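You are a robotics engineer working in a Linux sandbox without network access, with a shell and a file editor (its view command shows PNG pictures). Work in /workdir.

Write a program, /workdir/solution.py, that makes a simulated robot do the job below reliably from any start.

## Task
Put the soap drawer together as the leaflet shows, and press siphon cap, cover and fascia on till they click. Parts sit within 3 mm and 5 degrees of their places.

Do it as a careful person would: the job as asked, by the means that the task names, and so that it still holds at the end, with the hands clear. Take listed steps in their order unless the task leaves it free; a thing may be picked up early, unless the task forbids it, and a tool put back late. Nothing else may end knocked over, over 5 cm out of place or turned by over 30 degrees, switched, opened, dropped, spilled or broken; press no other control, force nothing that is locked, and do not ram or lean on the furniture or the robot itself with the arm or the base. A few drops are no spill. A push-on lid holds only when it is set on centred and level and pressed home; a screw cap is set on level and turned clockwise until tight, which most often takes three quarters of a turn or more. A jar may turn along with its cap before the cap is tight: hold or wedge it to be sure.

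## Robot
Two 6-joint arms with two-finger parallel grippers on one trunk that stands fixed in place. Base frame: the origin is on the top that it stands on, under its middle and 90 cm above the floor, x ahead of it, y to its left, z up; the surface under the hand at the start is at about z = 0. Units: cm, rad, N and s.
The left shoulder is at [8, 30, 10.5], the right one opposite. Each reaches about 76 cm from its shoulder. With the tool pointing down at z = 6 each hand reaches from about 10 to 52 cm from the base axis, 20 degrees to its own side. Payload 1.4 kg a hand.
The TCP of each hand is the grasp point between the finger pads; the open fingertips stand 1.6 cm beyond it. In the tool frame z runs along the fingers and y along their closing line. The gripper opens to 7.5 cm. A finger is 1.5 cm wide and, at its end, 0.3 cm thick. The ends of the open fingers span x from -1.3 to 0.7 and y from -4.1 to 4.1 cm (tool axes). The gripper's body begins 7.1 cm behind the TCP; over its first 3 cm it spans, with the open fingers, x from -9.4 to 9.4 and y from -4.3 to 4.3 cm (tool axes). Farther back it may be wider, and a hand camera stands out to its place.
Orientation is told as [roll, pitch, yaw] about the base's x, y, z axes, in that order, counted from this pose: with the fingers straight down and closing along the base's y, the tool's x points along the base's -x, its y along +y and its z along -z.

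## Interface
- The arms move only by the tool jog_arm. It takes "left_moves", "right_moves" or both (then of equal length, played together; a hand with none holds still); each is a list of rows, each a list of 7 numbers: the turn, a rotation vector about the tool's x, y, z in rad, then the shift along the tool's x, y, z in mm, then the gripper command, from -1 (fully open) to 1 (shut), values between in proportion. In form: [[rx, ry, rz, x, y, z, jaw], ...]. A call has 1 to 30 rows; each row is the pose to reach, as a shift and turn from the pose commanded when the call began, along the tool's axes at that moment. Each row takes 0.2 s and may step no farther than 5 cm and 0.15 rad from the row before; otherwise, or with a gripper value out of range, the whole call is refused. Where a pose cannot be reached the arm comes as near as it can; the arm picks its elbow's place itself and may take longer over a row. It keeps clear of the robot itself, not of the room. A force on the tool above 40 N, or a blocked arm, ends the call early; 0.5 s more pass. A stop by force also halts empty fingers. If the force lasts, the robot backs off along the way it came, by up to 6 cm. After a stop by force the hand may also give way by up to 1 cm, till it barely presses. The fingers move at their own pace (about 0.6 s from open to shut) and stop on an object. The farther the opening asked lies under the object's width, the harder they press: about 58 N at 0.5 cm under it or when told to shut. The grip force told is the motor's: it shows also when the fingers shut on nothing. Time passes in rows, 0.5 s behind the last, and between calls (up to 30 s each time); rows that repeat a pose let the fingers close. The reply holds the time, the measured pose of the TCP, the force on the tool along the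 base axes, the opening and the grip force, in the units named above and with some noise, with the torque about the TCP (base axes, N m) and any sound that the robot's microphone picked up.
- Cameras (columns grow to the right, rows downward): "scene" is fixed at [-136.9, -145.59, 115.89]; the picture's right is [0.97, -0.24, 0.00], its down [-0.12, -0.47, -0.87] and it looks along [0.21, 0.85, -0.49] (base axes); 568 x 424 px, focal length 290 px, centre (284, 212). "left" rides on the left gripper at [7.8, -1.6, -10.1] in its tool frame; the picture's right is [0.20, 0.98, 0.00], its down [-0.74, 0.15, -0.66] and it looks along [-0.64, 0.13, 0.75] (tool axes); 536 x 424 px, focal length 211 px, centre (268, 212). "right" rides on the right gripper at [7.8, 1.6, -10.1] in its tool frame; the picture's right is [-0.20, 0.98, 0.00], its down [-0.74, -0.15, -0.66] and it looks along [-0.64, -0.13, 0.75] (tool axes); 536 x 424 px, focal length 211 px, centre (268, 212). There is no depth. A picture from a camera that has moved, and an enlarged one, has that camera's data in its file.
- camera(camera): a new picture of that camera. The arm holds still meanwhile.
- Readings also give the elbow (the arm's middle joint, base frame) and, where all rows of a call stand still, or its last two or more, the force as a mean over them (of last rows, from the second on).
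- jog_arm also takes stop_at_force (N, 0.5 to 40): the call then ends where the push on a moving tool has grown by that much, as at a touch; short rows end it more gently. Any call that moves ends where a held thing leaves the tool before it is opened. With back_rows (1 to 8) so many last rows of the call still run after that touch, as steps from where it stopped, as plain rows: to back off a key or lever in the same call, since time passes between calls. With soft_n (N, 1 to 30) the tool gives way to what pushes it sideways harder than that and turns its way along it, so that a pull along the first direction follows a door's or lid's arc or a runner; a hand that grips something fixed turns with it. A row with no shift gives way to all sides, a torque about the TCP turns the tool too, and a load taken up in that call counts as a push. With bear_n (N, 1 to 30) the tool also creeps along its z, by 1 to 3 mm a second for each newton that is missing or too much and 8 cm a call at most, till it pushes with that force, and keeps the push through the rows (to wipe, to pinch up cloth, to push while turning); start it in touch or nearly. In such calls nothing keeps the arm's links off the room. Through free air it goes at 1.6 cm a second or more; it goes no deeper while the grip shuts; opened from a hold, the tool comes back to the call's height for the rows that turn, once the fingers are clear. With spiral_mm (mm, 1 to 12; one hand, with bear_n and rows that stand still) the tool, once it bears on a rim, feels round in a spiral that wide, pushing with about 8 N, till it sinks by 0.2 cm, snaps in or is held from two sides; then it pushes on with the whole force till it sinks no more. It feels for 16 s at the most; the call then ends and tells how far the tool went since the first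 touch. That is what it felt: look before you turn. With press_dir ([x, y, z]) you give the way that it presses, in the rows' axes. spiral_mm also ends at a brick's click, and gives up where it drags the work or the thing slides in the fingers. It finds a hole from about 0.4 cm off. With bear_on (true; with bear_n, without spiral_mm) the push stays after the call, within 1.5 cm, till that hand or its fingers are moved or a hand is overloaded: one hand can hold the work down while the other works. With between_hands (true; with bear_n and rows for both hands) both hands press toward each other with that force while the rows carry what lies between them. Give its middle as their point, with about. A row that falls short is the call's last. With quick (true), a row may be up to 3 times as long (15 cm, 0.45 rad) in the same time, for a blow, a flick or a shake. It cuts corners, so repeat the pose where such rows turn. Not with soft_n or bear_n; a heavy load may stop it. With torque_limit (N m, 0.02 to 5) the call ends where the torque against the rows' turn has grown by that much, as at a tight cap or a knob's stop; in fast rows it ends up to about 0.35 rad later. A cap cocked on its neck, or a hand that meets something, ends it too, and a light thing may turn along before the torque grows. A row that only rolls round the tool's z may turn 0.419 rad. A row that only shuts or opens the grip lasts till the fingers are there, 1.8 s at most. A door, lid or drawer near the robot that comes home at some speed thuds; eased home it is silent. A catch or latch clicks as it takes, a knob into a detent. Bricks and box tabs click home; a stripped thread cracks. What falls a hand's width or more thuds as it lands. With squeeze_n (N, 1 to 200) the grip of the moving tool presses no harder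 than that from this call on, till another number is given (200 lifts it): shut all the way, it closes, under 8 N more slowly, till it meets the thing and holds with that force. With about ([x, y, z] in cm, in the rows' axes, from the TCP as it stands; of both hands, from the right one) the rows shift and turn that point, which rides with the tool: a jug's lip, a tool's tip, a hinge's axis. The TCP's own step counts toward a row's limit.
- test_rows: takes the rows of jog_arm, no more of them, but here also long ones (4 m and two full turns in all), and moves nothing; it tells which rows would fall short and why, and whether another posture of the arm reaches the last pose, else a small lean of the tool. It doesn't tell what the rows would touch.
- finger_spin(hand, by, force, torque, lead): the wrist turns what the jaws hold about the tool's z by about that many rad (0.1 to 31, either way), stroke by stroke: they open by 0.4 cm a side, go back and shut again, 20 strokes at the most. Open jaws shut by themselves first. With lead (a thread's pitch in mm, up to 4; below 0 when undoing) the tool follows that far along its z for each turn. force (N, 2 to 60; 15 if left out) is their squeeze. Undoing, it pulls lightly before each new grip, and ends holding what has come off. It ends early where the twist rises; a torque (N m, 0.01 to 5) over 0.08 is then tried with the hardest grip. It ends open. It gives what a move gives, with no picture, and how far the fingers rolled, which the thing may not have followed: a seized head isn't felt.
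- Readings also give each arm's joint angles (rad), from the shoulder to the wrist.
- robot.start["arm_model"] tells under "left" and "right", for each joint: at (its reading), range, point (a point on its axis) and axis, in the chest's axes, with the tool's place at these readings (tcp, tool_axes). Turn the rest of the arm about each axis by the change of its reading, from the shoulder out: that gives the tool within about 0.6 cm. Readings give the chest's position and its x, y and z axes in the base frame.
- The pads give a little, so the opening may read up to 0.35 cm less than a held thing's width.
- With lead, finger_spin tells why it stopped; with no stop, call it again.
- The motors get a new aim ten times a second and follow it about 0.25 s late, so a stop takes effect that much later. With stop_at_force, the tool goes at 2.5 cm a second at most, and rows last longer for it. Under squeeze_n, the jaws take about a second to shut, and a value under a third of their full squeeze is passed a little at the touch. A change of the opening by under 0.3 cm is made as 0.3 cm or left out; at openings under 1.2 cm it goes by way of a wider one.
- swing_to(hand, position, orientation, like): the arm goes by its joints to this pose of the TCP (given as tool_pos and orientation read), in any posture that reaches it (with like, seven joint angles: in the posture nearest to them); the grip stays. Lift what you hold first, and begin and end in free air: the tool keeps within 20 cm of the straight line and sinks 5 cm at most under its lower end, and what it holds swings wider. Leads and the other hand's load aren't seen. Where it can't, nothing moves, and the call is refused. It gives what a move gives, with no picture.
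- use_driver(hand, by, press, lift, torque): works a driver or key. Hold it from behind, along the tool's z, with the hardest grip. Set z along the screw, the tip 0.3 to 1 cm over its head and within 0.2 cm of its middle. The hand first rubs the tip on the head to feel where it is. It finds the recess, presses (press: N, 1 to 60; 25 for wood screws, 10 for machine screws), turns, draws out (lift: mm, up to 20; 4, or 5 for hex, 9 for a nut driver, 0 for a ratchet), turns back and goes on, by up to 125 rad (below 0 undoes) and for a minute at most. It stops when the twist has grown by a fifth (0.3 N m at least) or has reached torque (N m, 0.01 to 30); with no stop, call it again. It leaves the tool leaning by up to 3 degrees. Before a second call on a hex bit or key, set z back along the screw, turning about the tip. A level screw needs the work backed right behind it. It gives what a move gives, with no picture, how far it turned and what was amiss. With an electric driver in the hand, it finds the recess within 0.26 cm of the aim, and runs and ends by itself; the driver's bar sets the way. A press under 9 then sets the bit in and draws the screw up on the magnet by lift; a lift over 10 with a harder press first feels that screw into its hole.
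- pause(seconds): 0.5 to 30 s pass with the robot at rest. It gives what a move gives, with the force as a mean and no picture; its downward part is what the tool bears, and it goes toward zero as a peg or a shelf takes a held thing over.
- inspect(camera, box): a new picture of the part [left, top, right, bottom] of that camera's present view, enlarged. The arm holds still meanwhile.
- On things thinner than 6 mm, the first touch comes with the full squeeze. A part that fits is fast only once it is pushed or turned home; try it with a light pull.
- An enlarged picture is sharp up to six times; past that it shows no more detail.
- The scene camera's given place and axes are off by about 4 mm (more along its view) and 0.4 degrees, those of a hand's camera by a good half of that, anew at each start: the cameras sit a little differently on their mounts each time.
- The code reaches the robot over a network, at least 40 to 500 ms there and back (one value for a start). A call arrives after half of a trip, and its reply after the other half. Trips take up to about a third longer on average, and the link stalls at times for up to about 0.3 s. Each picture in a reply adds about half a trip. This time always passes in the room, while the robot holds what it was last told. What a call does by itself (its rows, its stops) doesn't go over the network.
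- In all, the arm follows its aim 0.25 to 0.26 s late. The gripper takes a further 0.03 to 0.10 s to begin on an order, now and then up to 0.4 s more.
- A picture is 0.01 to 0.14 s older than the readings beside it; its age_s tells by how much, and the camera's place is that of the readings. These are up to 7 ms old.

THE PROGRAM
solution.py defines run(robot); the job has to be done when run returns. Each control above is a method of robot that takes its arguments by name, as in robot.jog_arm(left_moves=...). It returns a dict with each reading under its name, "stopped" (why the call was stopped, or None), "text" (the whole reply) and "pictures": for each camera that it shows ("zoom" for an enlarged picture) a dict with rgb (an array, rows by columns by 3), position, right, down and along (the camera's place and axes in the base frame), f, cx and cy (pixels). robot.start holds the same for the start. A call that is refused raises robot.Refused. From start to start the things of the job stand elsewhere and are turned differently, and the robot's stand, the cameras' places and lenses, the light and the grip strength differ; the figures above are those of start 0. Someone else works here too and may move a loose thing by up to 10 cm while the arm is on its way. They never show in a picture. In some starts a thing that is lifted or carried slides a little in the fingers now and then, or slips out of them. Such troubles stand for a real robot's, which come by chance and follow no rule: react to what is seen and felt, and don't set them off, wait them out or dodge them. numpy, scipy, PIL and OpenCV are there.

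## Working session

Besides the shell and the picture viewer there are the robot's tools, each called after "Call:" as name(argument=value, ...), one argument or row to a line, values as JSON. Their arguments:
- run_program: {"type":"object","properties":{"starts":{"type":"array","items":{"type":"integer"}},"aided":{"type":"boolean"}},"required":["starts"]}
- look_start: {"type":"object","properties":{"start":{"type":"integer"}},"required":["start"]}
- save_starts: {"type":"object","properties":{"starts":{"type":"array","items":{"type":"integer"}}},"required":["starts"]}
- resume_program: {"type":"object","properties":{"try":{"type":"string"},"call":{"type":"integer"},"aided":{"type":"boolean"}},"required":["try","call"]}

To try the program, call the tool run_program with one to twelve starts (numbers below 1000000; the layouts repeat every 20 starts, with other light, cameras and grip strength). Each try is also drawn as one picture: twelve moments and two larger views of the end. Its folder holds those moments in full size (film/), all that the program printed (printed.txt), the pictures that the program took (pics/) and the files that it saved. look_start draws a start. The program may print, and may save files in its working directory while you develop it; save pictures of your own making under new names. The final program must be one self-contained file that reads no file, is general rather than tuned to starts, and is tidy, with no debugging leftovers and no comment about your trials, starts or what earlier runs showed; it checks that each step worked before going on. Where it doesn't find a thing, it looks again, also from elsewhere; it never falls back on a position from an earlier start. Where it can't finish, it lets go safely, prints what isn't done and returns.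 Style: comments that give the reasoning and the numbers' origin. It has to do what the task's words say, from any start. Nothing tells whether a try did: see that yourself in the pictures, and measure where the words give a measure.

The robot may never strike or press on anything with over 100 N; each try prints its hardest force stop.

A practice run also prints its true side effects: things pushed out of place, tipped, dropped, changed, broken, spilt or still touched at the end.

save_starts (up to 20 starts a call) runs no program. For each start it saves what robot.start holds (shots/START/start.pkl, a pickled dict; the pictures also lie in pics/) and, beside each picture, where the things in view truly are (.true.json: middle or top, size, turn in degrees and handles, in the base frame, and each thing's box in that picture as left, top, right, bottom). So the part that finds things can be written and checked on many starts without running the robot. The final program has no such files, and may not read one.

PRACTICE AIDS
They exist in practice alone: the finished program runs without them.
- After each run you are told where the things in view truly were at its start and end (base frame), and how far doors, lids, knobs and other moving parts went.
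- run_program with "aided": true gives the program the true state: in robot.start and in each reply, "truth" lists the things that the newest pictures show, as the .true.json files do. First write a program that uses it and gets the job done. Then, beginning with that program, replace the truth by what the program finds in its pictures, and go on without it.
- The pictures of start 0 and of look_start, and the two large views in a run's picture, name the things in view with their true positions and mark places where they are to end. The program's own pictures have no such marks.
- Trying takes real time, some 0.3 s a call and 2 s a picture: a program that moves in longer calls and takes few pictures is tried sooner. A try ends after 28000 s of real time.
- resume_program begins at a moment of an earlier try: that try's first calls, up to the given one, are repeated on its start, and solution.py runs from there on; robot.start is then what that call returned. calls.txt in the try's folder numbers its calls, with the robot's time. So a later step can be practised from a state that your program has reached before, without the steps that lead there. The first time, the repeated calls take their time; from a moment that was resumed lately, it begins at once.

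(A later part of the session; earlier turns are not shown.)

```bash
cd /workdir && grep -E "OFF bleach|LOWERED bleach|GRIP bleach" runs/018_start22/dbg.txt | sed -E 's/ +/ /g' | cut -c1-190; echo; grep -E "OFF bleach|LOWERED bleach|GRIP bleach" runs/018_start23/dbg.txt | sed -E 's/ +/ /g' | cut -c1-190
```

```text
[223] GRIP bleach insert 0.29 held vs plan [-0.05 -0.06 -0.1 0. 0.01 0. ] [36.6, -14.9, 6.1] y0 t0
[243] GRIP bleach insert 0.29 held vs plan [ 0. -0.08 -0.1 -0.02 -0.01 0. ] [30.6, -3.8, 6.8] y0 t1
[246] OFF bleach insert mm [-2.81 -3.78 73.5 ] deg [ 0.44 -0.28 -0.14] F [-0.3, 0.0, -0.1] true [29.2, 10.5, 12.9] y0 t0 [34.3, 16.0, 4.1] y0 t0
[249] OFF bleach insert mm [-2.19 1.53 63.32] deg [ 0.71 0.46 -0.07] F [0.7, -1.1, 0.7] true [29.4, 11.0, 11.9] y0 t1 [34.3, 16.0, 4.1] y0 t0
[252] OFF bleach insert mm [-0.03 0.37 58.73] deg [ 0.21 0.43 -0.03] F [0.8, -1.0, -0.2] true [29.6, 10.9, 11.4] y0 t1 [34.3, 16.0, 4.1] y0 t0
[255] OFF bleach insert mm [ 0.58 0.22 54.7 ] deg [ 0.22 0.37 -0.03] F [1.0, 0.0, -0.1] true [29.6, 10.9, 11.0] y0 t1 [34.3, 16.0, 4.1] y0 t0
[260] OFF bleach insert mm [-0.06 0.91 47.05] deg [ 0.34 0.41 -0. ] F [0.6, -0.8, 0.1] true [29.6, 11.0, 10.2] y0 t1 [34.3, 16.0, 4.1] y0 t0
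[263] OFF bleach insert mm [ 0.57 0.28 40.92] deg [-0.17 -0.16 0.07] F [-0.2, 1.2, -0.4] true [29.6, 11.0, 9.6] y0 t0 [34.3, 16.0, 4.1] y0 t0
[266] OFF bleach insert mm [ 0.59 0.19 41.52] deg [-0.48 -0.4 0.12] F [0.6, 0.7, -1.4] true [29.6, 11.0, 9.7] y0 t0 [34.3, 16.0, 4.1] y0 t0
[266] LOWERED bleach insert 4.15
[270] OFF bleach insert mm [ 0.14 -0.94 74.09] deg [ 0.06 -0.03 -0.02] F [-1.1, 0.8, -0.7] true [29.6, 10.8, 13.0] y0 t0 [34.3, 16.0, 4.1] y0 t0
[273] OFF bleach insert mm [-1.78 0.4 64.11] deg [0.56 0.27 0.1 ] F [1.8, -0.1, 0.7] true [29.4, 10.9, 12.0] y0 t1 [34.3, 16.0, 4.1] y0 t0
[276] OFF bleach insert mm [-0.7 -0.34 59.55] deg [0.26 0.1 0.03] F [0.6, -0.3, 0.5] true [29.5, 10.9, 11.5] y0 t1 [34.3, 16.0, 4.1] y0 t0
[279] OFF bleach insert mm [ 0.34 0.49 54.39] deg [0.29 0.05 0.1 ] F [1.3, -1.8, 0.3] true [29.6, 11.0, 11.0] y0 t1 [34.3, 16.0, 4.1] y0 t0
[284] OFF bleach insert mm [ 0.03 0.94 45.94] deg [0.56 0.11 0.14] F [-0.3, -0.1, -0.6] true [29.6, 11.0, 10.1] y0 t1 [34.3, 16.0, 4.1] y0 t0
[287] OFF bleach insert mm [ 0.72 0.84 30.65] deg [ 0.36 -0.06 0.16] F [0.8, -0.6, 0.2] true [29.6, 10.9, 8.6] y0 t0 [34.3, 16.0, 4.1] y0 t0
[290] OFF bleach insert mm [-0.14 0.5 13.53] deg [ 0.57 -0.36 0.39] F [0.6, -0.8, 0.0] true [29.5, 10.8, 6.8] y0 t0 [34.3, 16.0, 4.1] y0 t0
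[293] OFF bleach insert mm [ 1.12 -1.35 -0.53] deg [-0.2 -0.4 0.32] F [0.7, -0.9, 2.5] true [29.5, 10.8, 5.5] y0 t0 [34.3, 16.0, 4.1] y0 t0
[296] OFF bleach insert mm [-0.48 -0.75 0.61] deg [-0.67 0.18 -0.05] F [-0.2, 0.1, -1.1] true [29.4, 11.0, 5.6] y0 t0 [34.3, 16.0, 4.1] y0 t0
[296] LOWERED bleach insert 0.06

[247] GRIP bleach insert 0.31 held vs plan [-0. 0.11 0.02 0. -0. -0. ] [30.2, -19.9, 6.0] y-7 t0
[267] GRIP bleach insert 0.31 held vs plan [-0.05 0.18 -0.43 0. 0. 0. ] [26.9, -4.4, 6.3] y-1 t0
[270] OFF bleach insert mm [-2.95 0.22 75.97] deg [ 0.23 -0.28 -0.29] F [-0.1, -0.4, 1.0] true [23.4, 11.8, 13.1] y0 t1 [28.5, 17.0, 4.1] y0 t0
[273] OFF bleach insert mm [ 0.59 0.83 66.46] deg [ 0.24 -0.08 -0.18] F [0.0, -0.5, 0.8] true [23.8, 11.8, 12.1] y0 t1 [28.5, 17.0, 4.1] y0 t0
[276] OFF bleach insert mm [ 0.66 1.01 59.27] deg [0.44 0.16 0.02] F [0.2, 0.1, -0.1] true [23.8, 11.9, 11.4] y0 t1 [28.5, 17.0, 4.1] y0 t0
[279] OFF bleach insert mm [ 0.98 0.53 55.34] deg [0.45 0.15 0.06] F [0.4, -0.5, 0.2] true [23.8, 11.8, 11.0] y0 t1 [28.5, 17.0, 4.1] y0 t0
[282] OFF bleach insert mm [ 0.83 0.49 55.34] deg [0.42 0.17 0.22] F [-1.1, 0.4, -0.3] true [23.8, 11.8, 11.0] y0 t1 [28.5, 17.0, 4.1] y0 t0
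[285] OFF bleach insert mm [ 0.26 0.95 53.04] deg [0.54 0.21 0.31] F [3.0, -3.4, 3.0] true [23.8, 11.9, 10.8] y0 t1 [28.5, 17.0, 4.1] y0 t0
[288] OFF bleach insert mm [ 0.3 0.59 53.3 ] deg [0.47 0.19 0.29] F [-0.4, 0.8, -1.2] true [23.8, 11.8, 10.8] y0 t1 [28.5, 17.0, 4.1] y0 t0
[293] OFF bleach insert mm [-0.42 -1.79 51.43] deg [-0.5 -0.46 0.3 ] F [1.1, -1.3, 4.6] true [23.7, 11.6, 10.6] y0 t0 [28.5, 17.0, 4.1] y0 t0
[296] OFF bleach insert mm [-2.22 0.78 48.1 ] deg [ 0.05 -0.03 0.25] F [-0.5, 0.0, -0.5] true [23.5, 11.9, 10.3] y0 t0 [28.5, 17.0, 4.1] y0 t0
[299] OFF bleach insert mm [-2.13 0.1 48.23] deg [0.17 0.15 0.21] F [-0.5, 1.4, -0.2] true [23.5, 11.8, 10.3] y0 t1 [28.5, 16.9, 4.1] y0 t0
[299] LOWERED bleach insert 4.82
[303] OFF bleach insert mm [-2.38 -0.72 76.08] deg [-0.06 0.09 -0.15] F [-0.1, 0.7, 0.1] true [23.5, 11.7, 13.1] y0 t0 [28.5, 16.9, 4.1] y0 t0
[306] OFF bleach insert mm [-0.05 0.57 64.32] deg [ 0.12 0.25 -0.05] F [0.7, -0.8, 0.6] true [23.7, 11.8, 11.9] y0 t1 [28.5, 16.9, 4.1] y0 t0
[309] OFF bleach insert mm [ 0.73 0.36 59.2 ] deg [0.21 0.04 0.13] F [0.5, -0.5, 0.3] true [23.8, 11.8, 11.4] y0 t1 [28.5, 16.9, 4.1] y0 t0
[312] OFF bleach insert mm [ 0.62 0.01 53.56] deg [0.25 0.02 0.53] F [1.2, -1.7, 1.3] true [23.8, 11.8, 10.8] y1 t1 [28.5, 16.9, 4.1] y0 t0
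[317] OFF bleach insert mm [-0.81 0. 46.37] deg [0.27 0.07 0.62] F [0.4, -0.3, 0.1] true [23.7, 11.8, 10.1] y1 t1 [28.5, 16.9, 4.1] y0 t0
[320] OFF bleach insert mm [-0.26 -0.41 29.36] deg [0.11 0.04 0.56] F [-0.2, -1.6, 0.5] true [23.7, 11.7, 8.4] y1 t0 [28.5, 16.9, 4.1] y0 t0
[323] OFF bleach insert mm [-0.31 -0.08 13.74] deg [0.11 0.02 0.52] F [1.7, -0.9, 1.3] true [23.7, 11.8, 6.8] y1 t0 [28.5, 16.9, 4.1] y0 t0
[326] OFF bleach insert mm [-0.24 -0. 0.47] deg [-0.13 -0.06 0.57] F [-1.1, -0.7, 1.0] true [23.7, 11.8, 5.5] y1 t0 [28.5, 16.9, 4.1] y0 t0
[326] LOWERED bleach insert 0.05
```

Call:
run_program(
  starts=[31,32,33,34,35,36,37,38,39,40,43,49],
  aided=true,
)

```text
start 31: the program ran to its end; ended at 485 s after 341 calls; force stops 0; side effects: none; picture: runs/019_start31/film.png
truly, at the start (base frame, cm): soap drawer tub middle [34.3, 16.0, 4.1], turned -90.0 degrees; liquid gate middle [30.5, 36.0, 4.3], turned -90.0 degrees; bleach insert middle [36.5, -15.0, 4.2], turned -90.0 degrees; siphon cap middle [40.5, 33.0, 2.9], turned -90.0 degrees; softener cover middle [34.5, -22.5, 2.2], turned -90.0 degrees; drawer fascia middle [36.5, 47.5, 4.6], turned -90.0 degrees; green project board middle [34.5, 16.0, 1.1], turned -90.0 degrees; steamer switch middle [55.0, -30.7, 5.6], turned to -0.0 degrees (shut 0.0, open 50.0); garment steamer middle [52.2, -40.4, 11.8], turned -90.0 degrees; steamer lid middle [55.0, -36.7, 15.5], turned to -0.0 degrees (shut 0.0, open 95.0); iron heat dial middle [62.5, 33.5, 7.9], turned to 0.0 degrees (shut 0.0, open 270.0); leaflet middle [59.0, -7.8, 13.7], turned -90.0 degrees; iron middle [62.5, 35.0, 7.6], turned -90.0 degrees; lint roller middle [27.0, -40.0, 2.6], turned -85.0 degrees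; steam button middle [55.0, -45.2, 15.2], slid to -0.0 (shut 0.0, open 0.3); garment steamer cord middle [68.1, -43.5, 3.8]
truly, at the end (base frame, cm): soap drawer tub middle [34.3, 16.0, 4.1], turned -90.0 degrees; liquid gate middle [39.6, 20.4, 5.6], turned -90.0 degrees; bleach insert middle [29.4, 11.0, 5.5], turned -90.0 degrees; softener cover middle [31.5, 15.3, 8.0], turned -90.0 degrees; drawer fascia middle [24.3, 16.0, 5.9], turned -89.0 degrees; lint roller middle [27.0, -40.0, 2.6], turned -85.0 degrees; clothes brush middle [31.0, 66.0, 1.8], turned -176.0 degrees; garment steamer middle [52.2, -40.4, 11.8], turned -90.0 degrees; steamer lid middle [55.0, -36.7, 15.5], turned to -0.0 degrees (shut 0.0, open 95.0); steamer switch middle [55.0, -30.7, 5.6], turned to -0.0 degrees (shut 0.0, open 50.0); green project board middle [34.5, 16.0, 1.1], turned -90.0 degrees; starch spray bottle middle [48.9, 66.0, 11.6], turned -170.0 degrees; iron middle [62.5, 35.0, 7.6], turned -90.0 degrees; kitchen scale middle [33.0, -66.0, 0.9], turned -90.0 degrees; leaflet middle [59.0, -7.8, 13.7], turned -90.0 degrees
truly, parts that move: steamer switch turns from 0 (shut) to 50 (open) degrees: -0 at the start, -0 to -0 on the way, -0 at the end; steamer lid turns from 0 (shut) to 95 (open) degrees: -0 at the start, -0 to -0 on the way, -0 at the end; iron heat dial turns from 0 (shut) to 270 (open) degrees: 0 at the start, 0 to 0 on the way, 0 at the end; steam button slides from 0 (shut) to 3 (open) mm: -0 at the start, -0 to -0 on the way, -0 at the end; stain remover trigger turns from 0 (shut) to 20 (open) degrees: -0 at the start, -0 to -0 on the way, -0 at the end; starch trigger turns from 0 (shut) to 20 (open) degrees: -0 at the start, -0 to -0 on the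 way, -0 at the end
[341] The drawer is together; cap, cover and fascia have clicked.
{'slid': 1, 'lower': 5, 'stage': 2}

start 32: the program ran to its end; ended at 433 s after 330 calls; force stops 0; side effects: none; picture: runs/019_start32/film.png
truly, at the start (base frame, cm): soap drawer tub middle [34.3, 16.0, 4.1], turned -90.0 degrees; liquid gate middle [30.5, 36.0, 4.3], turned -90.0 degrees; bleach insert middle [36.5, -15.0, 4.2], turned -90.0 degrees; siphon cap middle [40.5, 33.0, 2.9], turned -90.0 degrees; softener cover middle [34.5, -22.5, 2.2], turned -90.0 degrees; drawer fascia middle [36.5, 47.5, 4.6], turned -90.0 degrees; green project board middle [34.5, 16.0, 1.1], turned -90.0 degrees; steamer switch middle [55.0, -30.7, 5.6], turned to -0.0 degrees (shut 0.0, open 50.0); garment steamer middle [52.2, -40.4, 11.8], turned -90.0 degrees; steamer lid middle [55.0, -36.7, 15.5], turned to -0.0 degrees (shut 0.0, open 95.0); iron heat dial middle [62.5, 33.5, 7.9], turned to 0.0 degrees (shut 0.0, open 270.0); leaflet middle [59.0, -7.8, 13.7], turned -90.0 degrees; iron middle [62.5, 35.0, 7.6], turned -90.0 degrees; lint roller middle [27.0, -40.0, 2.6], turned -85.0 degrees; steam button middle [55.0, -45.2, 15.2], slid to -0.0 (shut 0.0, open 0.3); garment steamer cord middle [68.1, -43.5, 3.8]
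truly, at the end (base frame, cm): soap drawer tub middle [34.3, 16.0, 4.1], turned -90.0 degrees; liquid gate middle [39.5, 20.4, 5.6], turned -90.0 degrees; bleach insert middle [29.4, 11.0, 5.5], turned -90.0 degrees; softener cover middle [31.5, 15.3, 8.0], turned -90.0 degrees; drawer fascia middle [24.3, 16.1, 5.9], turned -90.0 degrees; lint roller middle [27.0, -40.0, 2.6], turned -85.0 degrees; clothes brush middle [31.0, 66.0, 1.8], turned -176.0 degrees; garment steamer middle [52.2, -40.4, 11.8], turned -90.0 degrees; steamer lid middle [55.0, -36.7, 15.5], turned to -0.0 degrees (shut 0.0, open 95.0); green project board middle [34.5, 16.0, 1.1], turned -90.0 degrees; steamer switch middle [55.0, -30.7, 5.6], turned to -0.0 degrees (shut 0.0, open 50.0); starch spray bottle middle [48.9, 66.0, 11.6], turned -170.0 degrees; iron middle [62.5, 35.0, 7.6], turned -90.0 degrees; leaflet middle [59.0, -7.8, 13.7], turned -90.0 degrees; kitchen scale middle [33.0, -66.0, 0.9], turned -90.0 degrees
truly, parts that move: steamer switch turns from 0 (shut) to 50 (open) degrees: -0 at the start, -0 to -0 on the way, -0 at the end; steamer lid turns from 0 (shut) to 95 (open) degrees: -0 at the start, -0 to -0 on the way, -0 at the end; iron heat dial turns from 0 (shut) to 270 (open) degrees: 0 at the start, 0 to 0 on the way, 0 at the end; steam button slides from 0 (shut) to 3 (open) mm: -0 at the start, -0 to -0 on the way, -0 at the end; stain remover trigger turns from 0 (shut) to 20 (open) degrees: -0 at the start, -0 to -0 on the way, -0 at the end; starch trigger turns from 0 (shut) to 20 (open) degrees: -0 at the start, -0 to -0 on the way, -0 at the end
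[330] The drawer is together; cap, cover and fascia have clicked.
{'slid': 2, 'lower': 5, 'stage': 2}

start 33: the program ran to its end; ended at 382 s after 351 calls; force stops 0; side effects: none; picture: runs/019_start33/film.png
truly, at the start (base frame, cm): soap drawer tub middle [28.6, 12.1, 4.1], turned -91.0 degrees; bleach insert middle [30.3, -19.0, 4.2], turned -91.0 degrees; siphon cap middle [35.0, 29.0, 2.9], turned -91.0 degrees; softener cover middle [28.2, -26.4, 2.2], turned -91.0 degrees; drawer fascia middle [31.2, 43.5, 4.6], turned -91.0 degrees; steamer switch middle [50.0, -35.7, 5.6], turned to -0.0 degrees (shut 0.0, open 50.0); steamer lid middle [50.0, -41.7, 15.5], turned to -0.0 degrees (shut 0.0, open 95.0); garment steamer middle [47.2, -45.4, 11.8], turned -90.0 degrees; iron heat dial middle [57.5, 28.5, 7.9], turned to 0.0 degrees (shut 0.0, open 270.0); iron middle [57.5, 30.0, 7.6], turned -90.0 degrees; leaflet middle [54.0, -12.8, 13.7], turned -90.0 degrees; green project board middle [28.8, 12.0, 1.1], turned -91.0 degrees; lint roller middle [22.0, -45.0, 2.6], turned -85.0 degrees; starch spray bottle middle [43.9, 61.0, 11.6], turned -170.0 degrees; garment steamer plug middle [67.8, -50.0, 17.2], turned -90.0 degrees; stain remover trigger middle [56.5, 59.7, 18.1], turned to -0.0 degrees (shut 0.0, open 20.0)
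truly, at the end (base frame, cm): soap drawer tub middle [28.6, 12.1, 4.1], turned -91.0 degrees; liquid gate middle [33.8, 16.3, 5.6], turned -91.0 degrees; bleach insert middle [23.6, 7.1, 5.5], turned -91.0 degrees; softener cover middle [25.8, 11.4, 8.0], turned -91.0 degrees; drawer fascia middle [18.6, 12.2, 5.9], turned -91.0 degrees; lint roller middle [22.0, -45.0, 2.6], turned -85.0 degrees; garment steamer middle [47.2, -45.4, 11.8], turned -90.0 degrees; steamer switch middle [50.0, -35.7, 5.6], turned to -0.0 degrees (shut 0.0, open 50.0); steamer lid middle [50.0, -41.7, 15.5], turned to -0.0 degrees (shut 0.0, open 95.0); clothes brush middle [26.0, 61.0, 1.8], turned -176.0 degrees; green project board middle [28.8, 12.0, 1.1], turned -91.0 degrees; leaflet middle [54.0, -12.8, 13.7], turned -90.0 degrees; iron middle [57.5, 30.0, 7.6], turned -90.0 degrees; stain remover spray bottle middle [59.9, 61.0, 11.6], turned -160.0 degrees; kitchen scale middle [28.0, -71.0, 0.9], turned -90.0 degrees
truly, parts that move: steamer switch turns from 0 (shut) to 50 (open) degrees: -0 at the start, -0 to -0 on the way, -0 at the end; steamer lid turns from 0 (shut) to 95 (open) degrees: -0 at the start, -0 to -0 on the way, -0 at the end; iron heat dial turns from 0 (shut) to 270 (open) degrees: 0 at the start, 0 to 0 on the way, 0 at the end; stain remover trigger turns from 0 (shut) to 20 (open) degrees: -0 at the start, -0 to -0 on the way, -0 at the end; steam button slides from 0 (shut) to 3 (open) mm: -0 at the start, -0 to -0 on the way, -0 at the end; starch trigger turns from 0 (shut) to 20 (open) degrees: -0 at the start, -0 to -0 on the way, -0 at the end
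[102] Mishap: the softener cover is not where it was.
[351] The drawer is together; cap, cover and fascia have clicked.
{'slid': 0, 'lower': 5, 'stage': 1}

start 34: the program ran to its end; ended at 277 s after 162 calls; force stops 0; side effects: none; picture: runs/019_start34/film.png
truly, at the start (base frame, cm): soap drawer tub middle [30.9, 16.3, 4.1], turned -90.0 degrees; liquid gate middle [27.2, 36.3, 4.3], turned -90.0 degrees; bleach insert middle [32.9, -14.7, 4.2], turned -90.0 degrees; siphon cap middle [37.2, 33.2, 2.9], turned -90.0 degrees; softener cover middle [30.9, -22.2, 2.2], turned -90.0 degrees; drawer fascia middle [33.3, 47.8, 4.6], turned -90.0 degrees; green project board middle [31.1, 16.3, 1.1], turned -90.0 degrees; steamer switch middle [55.0, -30.7, 5.6], turned to -0.0 degrees (shut 0.0, open 50.0); garment steamer middle [52.2, -40.4, 11.8], turned -90.0 degrees; steamer lid middle [55.0, -36.7, 15.5], turned to -0.0 degrees (shut 0.0, open 95.0); iron heat dial middle [62.5, 33.5, 7.9], turned to 0.0 degrees (shut 0.0, open 270.0); leaflet middle [58.6, -8.3, 13.7], turned -91.0 degrees; iron middle [62.5, 35.0, 7.6], turned -90.0 degrees; lint roller middle [27.0, -40.0, 2.6], turned -85.0 degrees; steam button middle [55.0, -45.2, 15.2], slid to -0.0 (shut 0.0, open 0.3); starch spray bottle middle [48.9, 66.0, 11.6], turned -170.0 degrees
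truly, at the end (base frame, cm): soap drawer tub middle [30.2, 22.4, 4.1], turned -89.0 degrees; liquid gate middle [27.2, 36.3, 4.3], turned -90.0 degrees; bleach insert middle [32.9, -14.7, 4.2], turned -90.0 degrees; siphon cap middle [37.2, 33.2, 2.9], turned -90.0 degrees; softener cover middle [30.9, -22.2, 2.2], turned -90.0 degrees; drawer fascia middle [33.3, 47.8, 4.6], turned -90.0 degrees; lint roller middle [27.0, -40.0, 2.6], turned -85.0 degrees; clothes brush middle [31.0, 66.0, 1.8], turned -176.0 degrees; starch trigger middle [45.4, 65.4, 18.1], turned to -0.0 degrees (shut 0.0, open 20.0); garment steamer middle [52.2, -40.4, 11.8], turned -90.0 degrees; starch spray bottle middle [48.9, 66.0, 11.6], turned -170.0 degrees; steamer switch middle [55.0, -30.7, 5.6], turned to -0.0 degrees (shut 0.0, open 50.0); green project board middle [31.1, 16.3, 1.1], turned -90.0 degrees; leaflet middle [58.6, -8.3, 13.7], turned -91.0 degrees; stain remover trigger middle [61.5, 64.7, 18.1], turned to -0.0 degrees (shut 0.0, open 20.0); kitchen scale middle [33.0, -66.0, 0.9], turned -90.0 degrees
truly, parts that move: steamer switch turns from 0 (shut) to 50 (open) degrees: -0 at the start, -0 to -0 on the way, -0 at the end; steamer lid turns from 0 (shut) to 95 (open) degrees: -0 at the start, -0 to -0 on the way, -0 at the end; iron heat dial turns from 0 (shut) to 270 (open) degrees: 0 at the start, 0 to 0 on the way, 0 at the end; steam button slides from 0 (shut) to 3 (open) mm: -0 at the start, -0 to -0 on the way, -0 at the end; stain remover trigger turns from 0 (shut) to 20 (open) degrees: -0 at the start, -0 to -0 on the way, -0 at the end; starch trigger turns from 0 (shut) to 20 (open) degrees: -0 at the start, -0 to -0 on the way, -0 at the end
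[55] Mishap: the siphon cap is not where it was.
[74] Mishap: the siphon cap is not where it was.
[93] Mishap: the siphon cap is not where it was.
[112] Mishap: the siphon cap is not where it was.
[131] Mishap: the siphon cap is not where it was.
[150] Mishap: the siphon cap is not where it was.
[161] Stopped: the siphon cap can't be fitted.
[162] Not done: siphon cap, softener cover, liquid gate, bleach insert, drawer fascia.
{'slid': 0, 'lower': 0, 'stage': 0}

start 35: the program ran to its end; ended at 496 s after 350 calls; force stops 0; side effects: none; picture: runs/019_start35/film.png
truly, at the start (base frame, cm): soap drawer tub middle [34.3, 16.0, 4.1], turned -90.0 degrees; liquid gate middle [30.5, 36.0, 4.3], turned -90.0 degrees; bleach insert middle [36.5, -15.0, 4.2], turned -90.0 degrees; siphon cap middle [40.5, 33.0, 2.9], turned -90.0 degrees; softener cover middle [34.5, -22.5, 2.2], turned -90.0 degrees; drawer fascia middle [36.5, 47.5, 4.6], turned -90.0 degrees; green project board middle [34.5, 16.0, 1.1], turned -90.0 degrees; steamer switch middle [55.0, -30.7, 5.6], turned to -0.0 degrees (shut 0.0, open 50.0); garment steamer middle [52.2, -40.4, 11.8], turned -90.0 degrees; steamer lid middle [55.0, -36.7, 15.5], turned to -0.0 degrees (shut 0.0, open 95.0); iron heat dial middle [62.5, 33.5, 7.9], turned to 0.0 degrees (shut 0.0, open 270.0); leaflet middle [59.0, -7.8, 13.7], turned -90.0 degrees; iron middle [62.5, 35.0, 7.6], turned -90.0 degrees; lint roller middle [27.0, -40.0, 2.6], turned -85.0 degrees; steam button middle [55.0, -45.2, 15.2], slid to -0.0 (shut 0.0, open 0.3); garment steamer cord middle [68.1, -43.5, 3.8]
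truly, at the end (base frame, cm): soap drawer tub middle [34.4, 16.0, 4.1], turned -90.0 degrees; liquid gate middle [39.6, 20.4, 5.6], turned -90.0 degrees; bleach insert middle [29.4, 11.0, 5.5], turned -90.0 degrees; softener cover middle [31.6, 15.3, 8.0], turned -91.0 degrees; drawer fascia middle [24.3, 16.0, 5.9], turned -90.0 degrees; lint roller middle [27.0, -40.0, 2.6], turned -85.0 degrees; clothes brush middle [31.0, 66.0, 1.8], turned -176.0 degrees; garment steamer middle [52.2, -40.4, 11.8], turned -90.0 degrees; steamer lid middle [55.0, -36.7, 15.5], turned to -0.0 degrees (shut 0.0, open 95.0); steamer switch middle [55.0, -30.7, 5.6], turned to -0.0 degrees (shut 0.0, open 50.0); green project board middle [34.5, 16.0, 1.1], turned -90.0 degrees; starch spray bottle middle [48.9, 66.0, 11.6], turned -170.0 degrees; leaflet middle [59.0, -7.8, 13.7], turned -90.0 degrees; iron middle [62.5, 35.0, 7.6], turned -90.0 degrees; kitchen scale middle [33.0, -66.0, 0.9], turned -90.0 degrees
truly, parts that move: steamer switch turns from 0 (shut) to 50 (open) degrees: -0 at the start, -0 to -0 on the way, -0 at the end; steamer lid turns from 0 (shut) to 95 (open) degrees: -0 at the start, -0 to -0 on the way, -0 at the end; iron heat dial turns from 0 (shut) to 270 (open) degrees: 0 at the start, 0 to 0 on the way, 0 at the end; steam button slides from 0 (shut) to 3 (open) mm: -0 at the start, -0 to -0 on the way, -0 at the end; stain remover trigger turns from 0 (shut) to 20 (open) degrees: -0 at the start, -0 to -0 on the way, -0 at the end; starch trigger turns from 0 (shut) to 20 (open) degrees: -0 at the start, -0 to -0 on the way, -0 at the end
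[350] The drawer is together; cap, cover and fascia have clicked.
{'slid': 1, 'lower': 5, 'stage': 2}

start 36: the program ran to its end; ended at 604 s after 390 calls; force stops 0; side effects: none; picture: runs/019_start36/film.png
truly, at the start (base frame, cm): soap drawer tub middle [33.0, 11.8, 4.1], turned -91.0 degrees; liquid gate middle [29.7, 31.9, 4.3], turned -91.0 degrees; bleach insert middle [34.4, -19.3, 4.2], turned -91.0 degrees; siphon cap middle [39.6, 28.6, 2.9], turned -91.0 degrees; softener cover middle [32.2, -26.7, 2.2], turned -91.0 degrees; drawer fascia middle [35.9, 43.2, 4.6], turned -91.0 degrees; steamer switch middle [55.0, -35.7, 5.6], turned to -0.0 degrees (shut 0.0, open 50.0); garment steamer middle [52.2, -45.4, 11.8], turned -90.0 degrees; steamer lid middle [55.0, -41.7, 15.5], turned to -0.0 degrees (shut 0.0, open 95.0); green project board middle [33.2, 11.8, 1.1], turned -91.0 degrees; iron heat dial middle [62.5, 28.5, 7.9], turned to 0.0 degrees (shut 0.0, open 270.0); iron middle [62.5, 30.0, 7.6], turned -90.0 degrees; lint roller middle [27.0, -45.0, 2.6], turned -85.0 degrees; leaflet middle [59.0, -12.8, 13.7], turned -90.0 degrees; steam button middle [55.0, -50.2, 15.2], slid to -0.0 (shut 0.0, open 0.3); starch spray bottle middle [48.9, 61.0, 11.6], turned -170.0 degrees
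truly, at the end (base frame, cm): soap drawer tub middle [33.0, 11.8, 4.1], turned -91.0 degrees; liquid gate middle [38.3, 16.1, 5.6], turned -92.0 degrees; bleach insert middle [27.9, 6.8, 5.5], turned -91.0 degrees; softener cover middle [30.2, 11.1, 8.0], turned -91.0 degrees; drawer fascia middle [23.0, 12.0, 5.9], turned -91.0 degrees; lint roller middle [27.0, -45.0, 2.6], turned -85.0 degrees; clothes brush middle [31.0, 61.0, 1.8], turned -176.0 degrees; garment steamer middle [52.2, -45.4, 11.8], turned -90.0 degrees; steamer switch middle [55.0, -35.7, 5.6], turned to -0.0 degrees (shut 0.0, open 50.0); steamer lid middle [55.0, -41.7, 15.5], turned to -0.0 degrees (shut 0.0, open 95.0); green project board middle [33.2, 11.8, 1.1], turned -91.0 degrees; starch spray bottle middle [48.9, 61.0, 11.6], turned -170.0 degrees; leaflet middle [59.0, -12.8, 13.7], turned -90.0 degrees; iron middle [62.5, 30.0, 7.6], turned -90.0 degrees; kitchen scale middle [33.0, -71.0, 0.9], turned -90.0 degrees
truly, parts that move: steamer switch turns from 0 (shut) to 50 (open) degrees: -0 at the start, -0 to -0 on the way, -0 at the end; steamer lid turns from 0 (shut) to 95 (open) degrees: -0 at the start, -0 to -0 on the way, -0 at the end; iron heat dial turns from 0 (shut) to 270 (open) degrees: 0 at the start, 0 to 0 on the way, 0 at the end; steam button slides from 0 (shut) to 3 (open) mm: -0 at the start, -0 to -0 on the way, -0 at the end; stain remover trigger turns from 0 (shut) to 20 (open) degrees: -0 at the start, -0 to -0 on the way, -0 at the end; starch trigger turns from 0 (shut) to 20 (open) degrees: -0 at the start, -0 to -0 on the way, -0 at the end
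[390] The drawer is together; cap, cover and fascia have clicked.
{'slid': 0, 'lower': 6, 'stage': 2}

start 37: the program ran to its end; ended at 436 s after 363 calls; force stops 0; side effects: none; picture: runs/019_start37/film.png
truly, at the start (base frame, cm): soap drawer tub middle [32.0, 16.2, 4.1], turned -90.0 degrees; liquid gate middle [28.3, 36.2, 4.3], turned -90.0 degrees; bleach insert middle [34.1, -14.8, 4.2], turned -90.0 degrees; siphon cap middle [38.3, 33.2, 2.9], turned -90.0 degrees; softener cover middle [32.0, -22.3, 2.2], turned -90.0 degrees; drawer fascia middle [34.4, 47.7, 4.6], turned -90.0 degrees; green project board middle [32.2, 16.2, 1.1], turned -90.0 degrees; steamer switch middle [55.0, -30.7, 5.6], turned to -0.0 degrees (shut 0.0, open 50.0); garment steamer middle [52.2, -40.4, 11.8], turned -90.0 degrees; steamer lid middle [55.0, -36.7, 15.5], turned to -0.0 degrees (shut 0.0, open 95.0); iron heat dial middle [62.5, 33.5, 7.9], turned to 0.0 degrees (shut 0.0, open 270.0); leaflet middle [59.0, -7.8, 13.7], turned -90.0 degrees; iron middle [62.5, 35.0, 7.6], turned -90.0 degrees; lint roller middle [27.0, -40.0, 2.6], turned -85.0 degrees; steam button middle [55.0, -45.2, 15.2], slid to -0.0 (shut 0.0, open 0.3); garment steamer cord middle [68.1, -43.5, 3.8]
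truly, at the end (base frame, cm): soap drawer tub middle [34.6, 34.1, 4.7], turned -69.0 degrees; liquid gate middle [37.9, 39.8, 6.6], turned -69.0 degrees; bleach insert middle [31.8, 27.4, 5.6], turned -69.0 degrees; siphon cap middle [35.3, 33.6, 5.1], turned -70.0 degrees; softener cover middle [32.3, 32.1, 8.5], turned -70.0 degrees; drawer fascia middle [25.3, 30.3, 6.6], turned -69.0 degrees; clothes brush middle [31.0, 66.0, 1.8], turned -176.0 degrees; lint roller middle [27.0, -40.0, 2.6], turned -85.0 degrees; starch spray bottle middle [48.9, 66.0, 11.6], turned -170.0 degrees; garment steamer middle [52.2, -40.4, 11.8], turned -90.0 degrees; steamer lid middle [55.0, -36.7, 15.5], turned to -0.0 degrees (shut 0.0, open 95.0); steamer switch middle [55.0, -30.7, 5.6], turned to -0.0 degrees (shut 0.0, open 50.0); stain remover trigger middle [61.5, 64.7, 18.1], turned to -0.0 degrees (shut 0.0, open 20.0); leaflet middle [59.0, -7.8, 13.7], turned -90.0 degrees; stain remover spray bottle middle [64.9, 66.0, 11.6], turned -160.0 degrees; kitchen scale middle [33.0, -66.0, 0.9], turned -90.0 degrees
truly, parts that move: steamer switch turns from 0 (shut) to 50 (open) degrees: -0 at the start, -0 to -0 on the way, -0 at the end; steamer lid turns from 0 (shut) to 95 (open) degrees: -0 at the start, -0 to -0 on the way, -0 at the end; iron heat dial turns from 0 (shut) to 270 (open) degrees: 0 at the start, 0 to 0 on the way, 0 at the end; steam button slides from 0 (shut) to 3 (open) mm: -0 at the start, -0 to -0 on the way, -0 at the end; stain remover trigger turns from 0 (shut) to 20 (open) degrees: -0 at the start, -0 to -0 on the way, -0 at the end
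[352] Mishap: the tub is not to be seen.
[362] Mishap: no grasp takes the drawer fascia to its place.
[362] Mishap: no grasp takes the drawer fascia to its place.
[362] Mishap: no grasp takes the drawer fascia to its place.
[362] Mishap: no grasp takes the drawer fascia to its place.
[362] Mishap: no grasp takes the drawer fascia to its place.
[362] Mishap: no grasp takes the drawer fascia to its place.
[362] Mishap: no grasp takes the drawer fascia to its place.
[362] Mishap: no grasp takes the drawer fascia to its place.
[362] Mishap: no grasp takes the drawer fascia to its place.
[362] Mishap: no grasp takes the drawer fascia to its place.
[362] Stopped: the drawer fascia can't be fitted.
[363] Not done: drawer fascia.
{'slid': 3, 'lower': 6, 'stage': 2}

start 38: the program ran to its end; ended at 579 s after 446 calls; force stops 0; side effects: none; picture: runs/019_start38/film.png
truly, at the start (base frame, cm): soap drawer tub middle [34.3, 16.0, 4.1], turned -90.0 degrees; liquid gate middle [30.5, 36.0, 4.3], turned -90.0 degrees; bleach insert middle [36.5, -15.0, 4.2], turned -90.0 degrees; siphon cap middle [40.5, 33.0, 2.9], turned -90.0 degrees; softener cover middle [34.5, -22.5, 2.2], turned -90.0 degrees; drawer fascia middle [36.5, 47.5, 4.6], turned -90.0 degrees; green project board middle [34.5, 16.0, 1.1], turned -90.0 degrees; steamer switch middle [55.0, -30.7, 5.6], turned to -0.0 degrees (shut 0.0, open 50.0); garment steamer middle [52.2, -40.4, 11.8], turned -90.0 degrees; steamer lid middle [55.0, -36.7, 15.5], turned to -0.0 degrees (shut 0.0, open 95.0); iron heat dial middle [62.5, 33.5, 7.9], turned to 0.0 degrees (shut 0.0, open 270.0); leaflet middle [59.0, -7.8, 13.7], turned -90.0 degrees; iron middle [62.5, 35.0, 7.6],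 turned -90.0 degrees; lint roller middle [27.0, -40.0, 2.6], turned -85.0 degrees; steam button middle [55.0, -45.2, 15.2], slid to -0.0 (shut 0.0, open 0.3); garment steamer cord middle [68.1, -43.5, 3.8]
truly, at the end (base frame, cm): soap drawer tub middle [33.1, 10.2, 4.1], turned -91.0 degrees; liquid gate middle [38.4, 14.6, 5.6], turned -91.0 degrees; bleach insert middle [28.2, 5.2, 5.5], turned -90.0 degrees; softener cover middle [30.3, 9.6, 8.0], turned -91.0 degrees; drawer fascia middle [23.1, 10.4, 5.9], turned -91.0 degrees; lint roller middle [27.0, -40.0, 2.6], turned -85.0 degrees; green project board middle [34.5, 16.0, 1.1], turned -90.0 degrees; garment steamer middle [52.2, -40.4, 11.8], turned -90.0 degrees; steamer lid middle [55.0, -36.7, 15.5], turned to -0.0 degrees (shut 0.0, open 95.0); steamer switch middle [55.0, -30.7, 5.6], turned to -0.0 degrees (shut 0.0, open 50.0); clothes brush middle [31.0, 66.0, 1.8], turned -176.0 degrees; starch spray bottle middle [48.9, 66.0, 11.6], turned -170.0 degrees; leaflet middle [59.0, -7.8, 13.7], turned -90.0 degrees; iron middle [62.5, 35.0, 7.6], turned -90.0 degrees; kitchen scale middle [33.0, -66.0, 0.9], turned -90.0 degrees
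truly, parts that move: steamer switch turns from 0 (shut) to 50 (open) degrees: -0 at the start, -0 to -0 on the way, -0 at the end; steamer lid turns from 0 (shut) to 95 (open) degrees: -0 at the start, -0 to -0 on the way, -0 at the end; iron heat dial turns from 0 (shut) to 270 (open) degrees: 0 at the start, 0 to 0 on the way, 0 at the end; steam button slides from 0 (shut) to 3 (open) mm: -0 at the start, -0 to -0 on the way, -0 at the end; starch trigger turns from 0 (shut) to 20 (open) degrees: -0 at the start, -0 to -0 on the way, -0 at the end
[446] The drawer is together; cap, cover and fascia have clicked.
{'slid': 2, 'lower': 8, 'stage': 2}

start 39: the program ran to its end; ended at 420 s after 342 calls; force stops 0; side effects: none; picture: runs/019_start39/film.png
truly, at the start (base frame, cm): soap drawer tub middle [33.1, 16.8, 4.1], turned -90.0 degrees; liquid gate middle [29.5, 36.9, 4.3], turned -90.0 degrees; bleach insert middle [35.1, -14.2, 4.2], turned -90.0 degrees; siphon cap middle [39.4, 33.8, 2.9], turned -90.0 degrees; softener cover middle [33.0, -21.7, 2.2], turned -90.0 degrees; drawer fascia middle [35.5, 48.3, 4.6], turned -90.0 degrees; green project board middle [33.3, 16.8, 1.1], turned -90.0 degrees; steamer switch middle [55.0, -30.7, 5.6], turned to -0.0 degrees (shut 0.0, open 50.0); garment steamer middle [52.2, -40.4, 11.8], turned -90.0 degrees; steamer lid middle [55.0, -36.7, 15.5], turned to -0.0 degrees (shut 0.0, open 95.0); iron heat dial middle [62.5, 33.5, 7.9], turned to 0.0 degrees (shut 0.0, open 270.0); leaflet middle [59.0, -7.8, 13.7], turned -90.0 degrees; iron middle [62.5, 35.0, 7.6], turned -90.0 degrees; lint roller middle [27.0, -40.0, 2.6], turned -85.0 degrees; steam button middle [55.0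, -45.2, 15.2], slid to -0.0 (shut 0.0, open 0.3); garment steamer cord middle [68.1, -43.5, 3.8]
truly, at the end (base frame, cm): soap drawer tub middle [33.2, 16.9, 4.1], turned -90.0 degrees; liquid gate middle [38.4, 21.3, 5.6], turned -90.0 degrees; bleach insert middle [28.3, 11.8, 5.5], turned -91.0 degrees; softener cover middle [30.4, 16.2, 8.0], turned -91.0 degrees; drawer fascia middle [23.2, 16.9, 5.9], turned -90.0 degrees; lint roller middle [27.0, -40.0, 2.6], turned -85.0 degrees; clothes brush middle [31.0, 66.0, 1.8], turned -176.0 degrees; garment steamer middle [52.2, -40.4, 11.8], turned -90.0 degrees; steamer lid middle [55.0, -36.7, 15.5], turned to -0.0 degrees (shut 0.0, open 95.0); steamer switch middle [55.0, -30.7, 5.6], turned to -0.0 degrees (shut 0.0, open 50.0); green project board middle [33.3, 16.8, 1.1], turned -90.0 degrees; starch spray bottle middle [48.9, 66.0, 11.6], turned -170.0 degrees; iron middle [62.5, 35.0, 7.6], turned -90.0 degrees; kitchen scale middle [33.0, -66.0, 0.9], turned -90.0 degrees; leaflet middle [59.0, -7.8, 13.7], turned -90.0 degrees; stain remover spray bottle middle [64.9, 66.0, 11.6], turned -160.0 degrees
truly, parts that move: steamer switch turns from 0 (shut) to 50 (open) degrees: -0 at the start, -0 to -0 on the way, -0 at the end; steamer lid turns from 0 (shut) to 95 (open) degrees: -0 at the start, -0 to -0 on the way, -0 at the end; iron heat dial turns from 0 (shut) to 270 (open) degrees: 0 at the start, 0 to 0 on the way, 0 at the end; steam button slides from 0 (shut) to 3 (open) mm: -0 at the start, -0 to -0 on the way, -0 at the end; starch trigger turns from 0 (shut) to 20 (open) degrees: -0 at the start, -0 to -0 on the way, -0 at the end; stain remover trigger turns from 0 (shut) to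 20 (open) degrees: -0 at the start, -0 to -0 on the way, -0 at the end
[342] The drawer is together; cap, cover and fascia have clicked.
{'slid': 2, 'lower': 5, 'stage': 2}

start 40: the program ran to its end; ended at 370 s after 323 calls; force stops 0; side effects: none; picture: runs/019_start40/film.png
truly, at the start (base frame, cm): soap drawer tub middle [34.3, 11.0, 4.1], turned -90.0 degrees; liquid gate middle [30.5, 31.0, 4.3], turned -90.0 degrees; bleach insert middle [36.5, -20.0, 4.2], turned -90.0 degrees; siphon cap middle [40.5, 28.0, 2.9], turned -90.0 degrees; softener cover middle [34.5, -27.5, 2.2], turned -90.0 degrees; drawer fascia middle [36.5, 42.5, 4.6], turned -90.0 degrees; steamer switch middle [55.0, -35.7, 5.6], turned to -0.0 degrees (shut 0.0, open 50.0); garment steamer middle [52.2, -45.4, 11.8], turned -90.0 degrees; steamer lid middle [55.0, -41.7, 15.5], turned to -0.0 degrees (shut 0.0, open 95.0); green project board middle [34.5, 11.0, 1.1], turned -90.0 degrees; iron heat dial middle [62.5, 28.5, 7.9], turned to 0.0 degrees (shut 0.0, open 270.0); iron middle [62.5, 30.0, 7.6], turned -90.0 degrees; lint roller middle [27.0, -45.0, 2.6], turned -85.0 degrees; leaflet middle [59.0, -12.8, 13.7], turned -90.0 degrees; steam button middle [55.0, -50.2, 15.2], slid to -0.0 (shut 0.0, open 0.3); starch spray bottle middle [48.9, 61.0, 11.6], turned -170.0 degrees
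truly, at the end (base frame, cm): soap drawer tub middle [36.8, 1.5, 4.1], turned -98.0 degrees; liquid gate middle [42.6, 5.1, 5.6], turned -98.0 degrees; bleach insert middle [31.1, -2.9, 5.5], turned -98.0 degrees; softener cover middle [33.9, 1.2, 8.0], turned -98.0 degrees; drawer fascia middle [26.9, 2.9, 5.9], turned -98.0 degrees; lint roller middle [27.0, -45.0, 2.6], turned -85.0 degrees; green project board middle [34.5, 11.0, 1.1], turned -90.0 degrees; garment steamer middle [52.2, -45.4, 11.8], turned -90.0 degrees; steamer switch middle [55.0, -35.7, 5.6], turned to -0.0 degrees (shut 0.0, open 50.0); steamer lid middle [55.0, -41.7, 15.5], turned to -0.0 degrees (shut 0.0, open 95.0); clothes brush middle [31.0, 61.0, 1.8], turned -176.0 degrees; leaflet middle [59.0, -12.8, 13.7], turned -90.0 degrees; starch spray bottle middle [48.9, 61.0, 11.6], turned -170.0 degrees; iron middle [62.5, 30.0, 7.6], turned -90.0 degrees; kitchen scale middle [33.0, -71.0, 0.9], turned -90.0 degrees
truly, parts that move: steamer switch turns from 0 (shut) to 50 (open) degrees: -0 at the start, -0 to -0 on the way, -0 at the end; steamer lid turns from 0 (shut) to 95 (open) degrees: -0 at the start, -0 to -0 on the way, -0 at the end; iron heat dial turns from 0 (shut) to 270 (open) degrees: 0 at the start, 0 to 0 on the way, 0 at the end; steam button slides from 0 (shut) to 3 (open) mm: -0 at the start, -0 to -0 on the way, -0 at the end; starch trigger turns from 0 (shut) to 20 (open) degrees: -0 at the start, -0 to -0 on the way, -0 at the end
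[323] The drawer is together; cap, cover and fascia have clicked.
{'slid': 0, 'lower': 5, 'stage': 1}

start 43: the program ran to its end; ended at 503 s after 370 calls; force stops 0; side effects: none; picture: runs/019_start43/film.png
truly, at the start (base frame, cm): soap drawer tub middle [28.5, 16.9, 4.1], turned -90.0 degrees; liquid gate middle [24.6, 36.9, 4.3], turned -90.0 degrees; bleach insert middle [30.8, -14.1, 4.2], turned -90.0 degrees; siphon cap middle [34.7, 34.0, 2.9], turned -90.0 degrees; softener cover middle [28.8, -21.6, 2.2], turned -90.0 degrees; drawer fascia middle [30.6, 48.4, 4.6], turned -90.0 degrees; steamer switch middle [50.0, -30.7, 5.6], turned to -0.0 degrees (shut 0.0, open 50.0); steamer lid middle [50.0, -36.7, 15.5], turned to -0.0 degrees (shut 0.0, open 95.0); garment steamer middle [47.2, -40.4, 11.8], turned -90.0 degrees; leaflet middle [54.0, -7.8, 13.7], turned -90.0 degrees; clothes brush middle [26.0, 66.0, 1.8], turned -176.0 degrees; starch trigger middle [40.4, 65.4, 18.1], turned to -0.0 degrees (shut 0.0, open 20.0); starch spray bottle middle [43.9, 66.0, 11.6], turned -170.0 degrees; lint roller middle [22.0, -40.0, 2.6], turned -85.0 degrees; green project board middle [28.7, 16.9, 1.1], turned -90.0 degrees; garment steamer cord middle [63.1, -43.5, 3.8]
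truly, at the end (base frame, cm): soap drawer tub middle [28.6, 17.0, 4.1], turned -90.0 degrees; liquid gate middle [33.7, 21.3, 5.6], turned -90.0 degrees; bleach insert middle [23.7, 11.8, 5.5], turned -90.0 degrees; softener cover middle [25.8, 16.2, 8.0], turned -90.0 degrees; drawer fascia middle [18.5, 16.9, 5.9], turned -90.0 degrees; lint roller middle [22.0, -40.0, 2.6], turned -85.0 degrees; garment steamer middle [47.2, -40.4, 11.8], turned -90.0 degrees; steamer lid middle [50.0, -36.7, 15.5], turned to -0.0 degrees (shut 0.0, open 95.0); steamer switch middle [50.0, -30.7, 5.6], turned to -0.0 degrees (shut 0.0, open 50.0); clothes brush middle [26.0, 66.0, 1.8], turned -176.0 degrees; starch spray bottle middle [43.9, 66.0, 11.6], turned -170.0 degrees; green project board middle [28.7, 16.9, 1.1], turned -90.0 degrees; iron middle [57.5, 35.0, 7.6], turned -90.0 degrees; leaflet middle [54.0, -7.8, 13.7], turned -90.0 degrees; kitchen scale middle [28.0, -66.0, 0.9], turned -90.0 degrees; garment steamer cord middle [63.1, -43.5, 3.8]
truly, parts that move: steamer switch turns from 0 (shut) to 50 (open) degrees: -0 at the start, -0 to -0 on the way, -0 at the end; steamer lid turns from 0 (shut) to 95 (open) degrees: -0 at the start, -0 to -0 on the way, -0 at the end; starch trigger turns from 0 (shut) to 20 (open) degrees: -0 at the start, -0 to -0 on the way, -0 at the end; stain remover trigger turns from 0 (shut) to 20 (open) degrees: -0 at the start, -0 to -0 on the way, -0 at the end; iron heat dial turns from 0 (shut) to 270 (open) degrees: 0 at the start, 0 to 0 on the way, 0 at the end; steam button slides from 0 (shut) to 3 (open) mm: -0 at the start, -0 to -0 on the way, -0 at the end
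[370] The drawer is together; cap, cover and fascia have clicked.
{'slid': 2, 'lower': 5, 'stage': 2}

start 49: the program ran to its end; ended at 479 s after 333 calls; force stops 0; side effects: none; picture: runs/019_start49/film.png
truly, at the start (base frame, cm): soap drawer tub middle [32.5, 17.0, 4.1], turned -89.0 degrees; liquid gate middle [28.4, 36.9, 4.3], turned -89.0 degrees; bleach insert middle [35.3, -13.9, 4.2], turned -89.0 degrees; siphon cap middle [38.4, 34.1, 2.9], turned -89.0 degrees; softener cover middle [33.4, -21.5, 2.2], turned -89.0 degrees; drawer fascia middle [34.2, 48.5, 4.6], turned -89.0 degrees; green project board middle [32.7, 17.0, 1.1], turned -89.0 degrees; steamer switch middle [55.0, -30.7, 5.6], turned to -0.0 degrees (shut 0.0, open 50.0); garment steamer middle [52.2, -40.4, 11.8], turned -90.0 degrees; steamer lid middle [55.0, -36.7, 15.5], turned to -0.0 degrees (shut 0.0, open 95.0); iron heat dial middle [62.5, 33.5, 7.9], turned to 0.0 degrees (shut 0.0, open 270.0); leaflet middle [59.0, -7.8, 13.7], turned -90.0 degrees; iron middle [62.5, 35.0, 7.6], turned -90.0 degrees; lint roller middle [27.0, -40.0, 2.6], turned -85.0 degrees; steam button middle [55.0, -45.2, 15.2], slid to -0.0 (shut 0.0, open 0.3); garment steamer cord middle [68.1, -43.5, 3.8]
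truly, at the end (base frame, cm): soap drawer tub middle [32.5, 17.0, 4.1], turned -89.0 degrees; liquid gate middle [37.6, 21.4, 5.6], turned -89.0 degrees; bleach insert middle [27.7, 11.9, 5.5], turned -89.0 degrees; softener cover middle [29.7, 16.3, 8.0], turned -89.0 degrees; drawer fascia middle [22.5, 16.8, 5.9], turned -88.0 degrees; lint roller middle [27.0, -40.0, 2.6], turned -85.0 degrees; clothes brush middle [31.0, 66.0, 1.8], turned -176.0 degrees; garment steamer middle [52.2, -40.4, 11.8], turned -90.0 degrees; steamer lid middle [55.0, -36.7, 15.5], turned to -0.0 degrees (shut 0.0, open 95.0); green project board middle [32.7, 17.0, 1.1], turned -89.0 degrees; starch spray bottle middle [48.9, 66.0, 11.6], turned -170.0 degrees; kitchen scale middle [33.0, -66.0, 0.9], turned -90.0 degrees; iron middle [62.5, 35.0, 7.6], turned -90.0 degrees; leaflet middle [59.0, -7.8, 13.7], turned -90.0 degrees
truly, parts that move: steamer switch turns from 0 (shut) to 50 (open) degrees: -0 at the start, -0 to -0 on the way, -0 at the end; steamer lid turns from 0 (shut) to 95 (open) degrees: -0 at the start, -0 to -0 on the way, -0 at the end; iron heat dial turns from 0 (shut) to 270 (open) degrees: 0 at the start, 0 to 0 on the way, 0 at the end; steam button slides from 0 (shut) to 3 (open) mm: -0 at the start, -0 to -0 on the way, -0 at the end; stain remover trigger turns from 0 (shut) to 20 (open) degrees: -0 at the start, -0 to -0 on the way, -0 at the end; starch trigger turns from 0 (shut) to 20 (open) degrees: -0 at the start, -0 to -0 on the way, -0 at the end
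[333] The drawer is together; cap, cover and fascia have clicked.
{'slid': 0, 'lower': 5, 'stage': 2}
```

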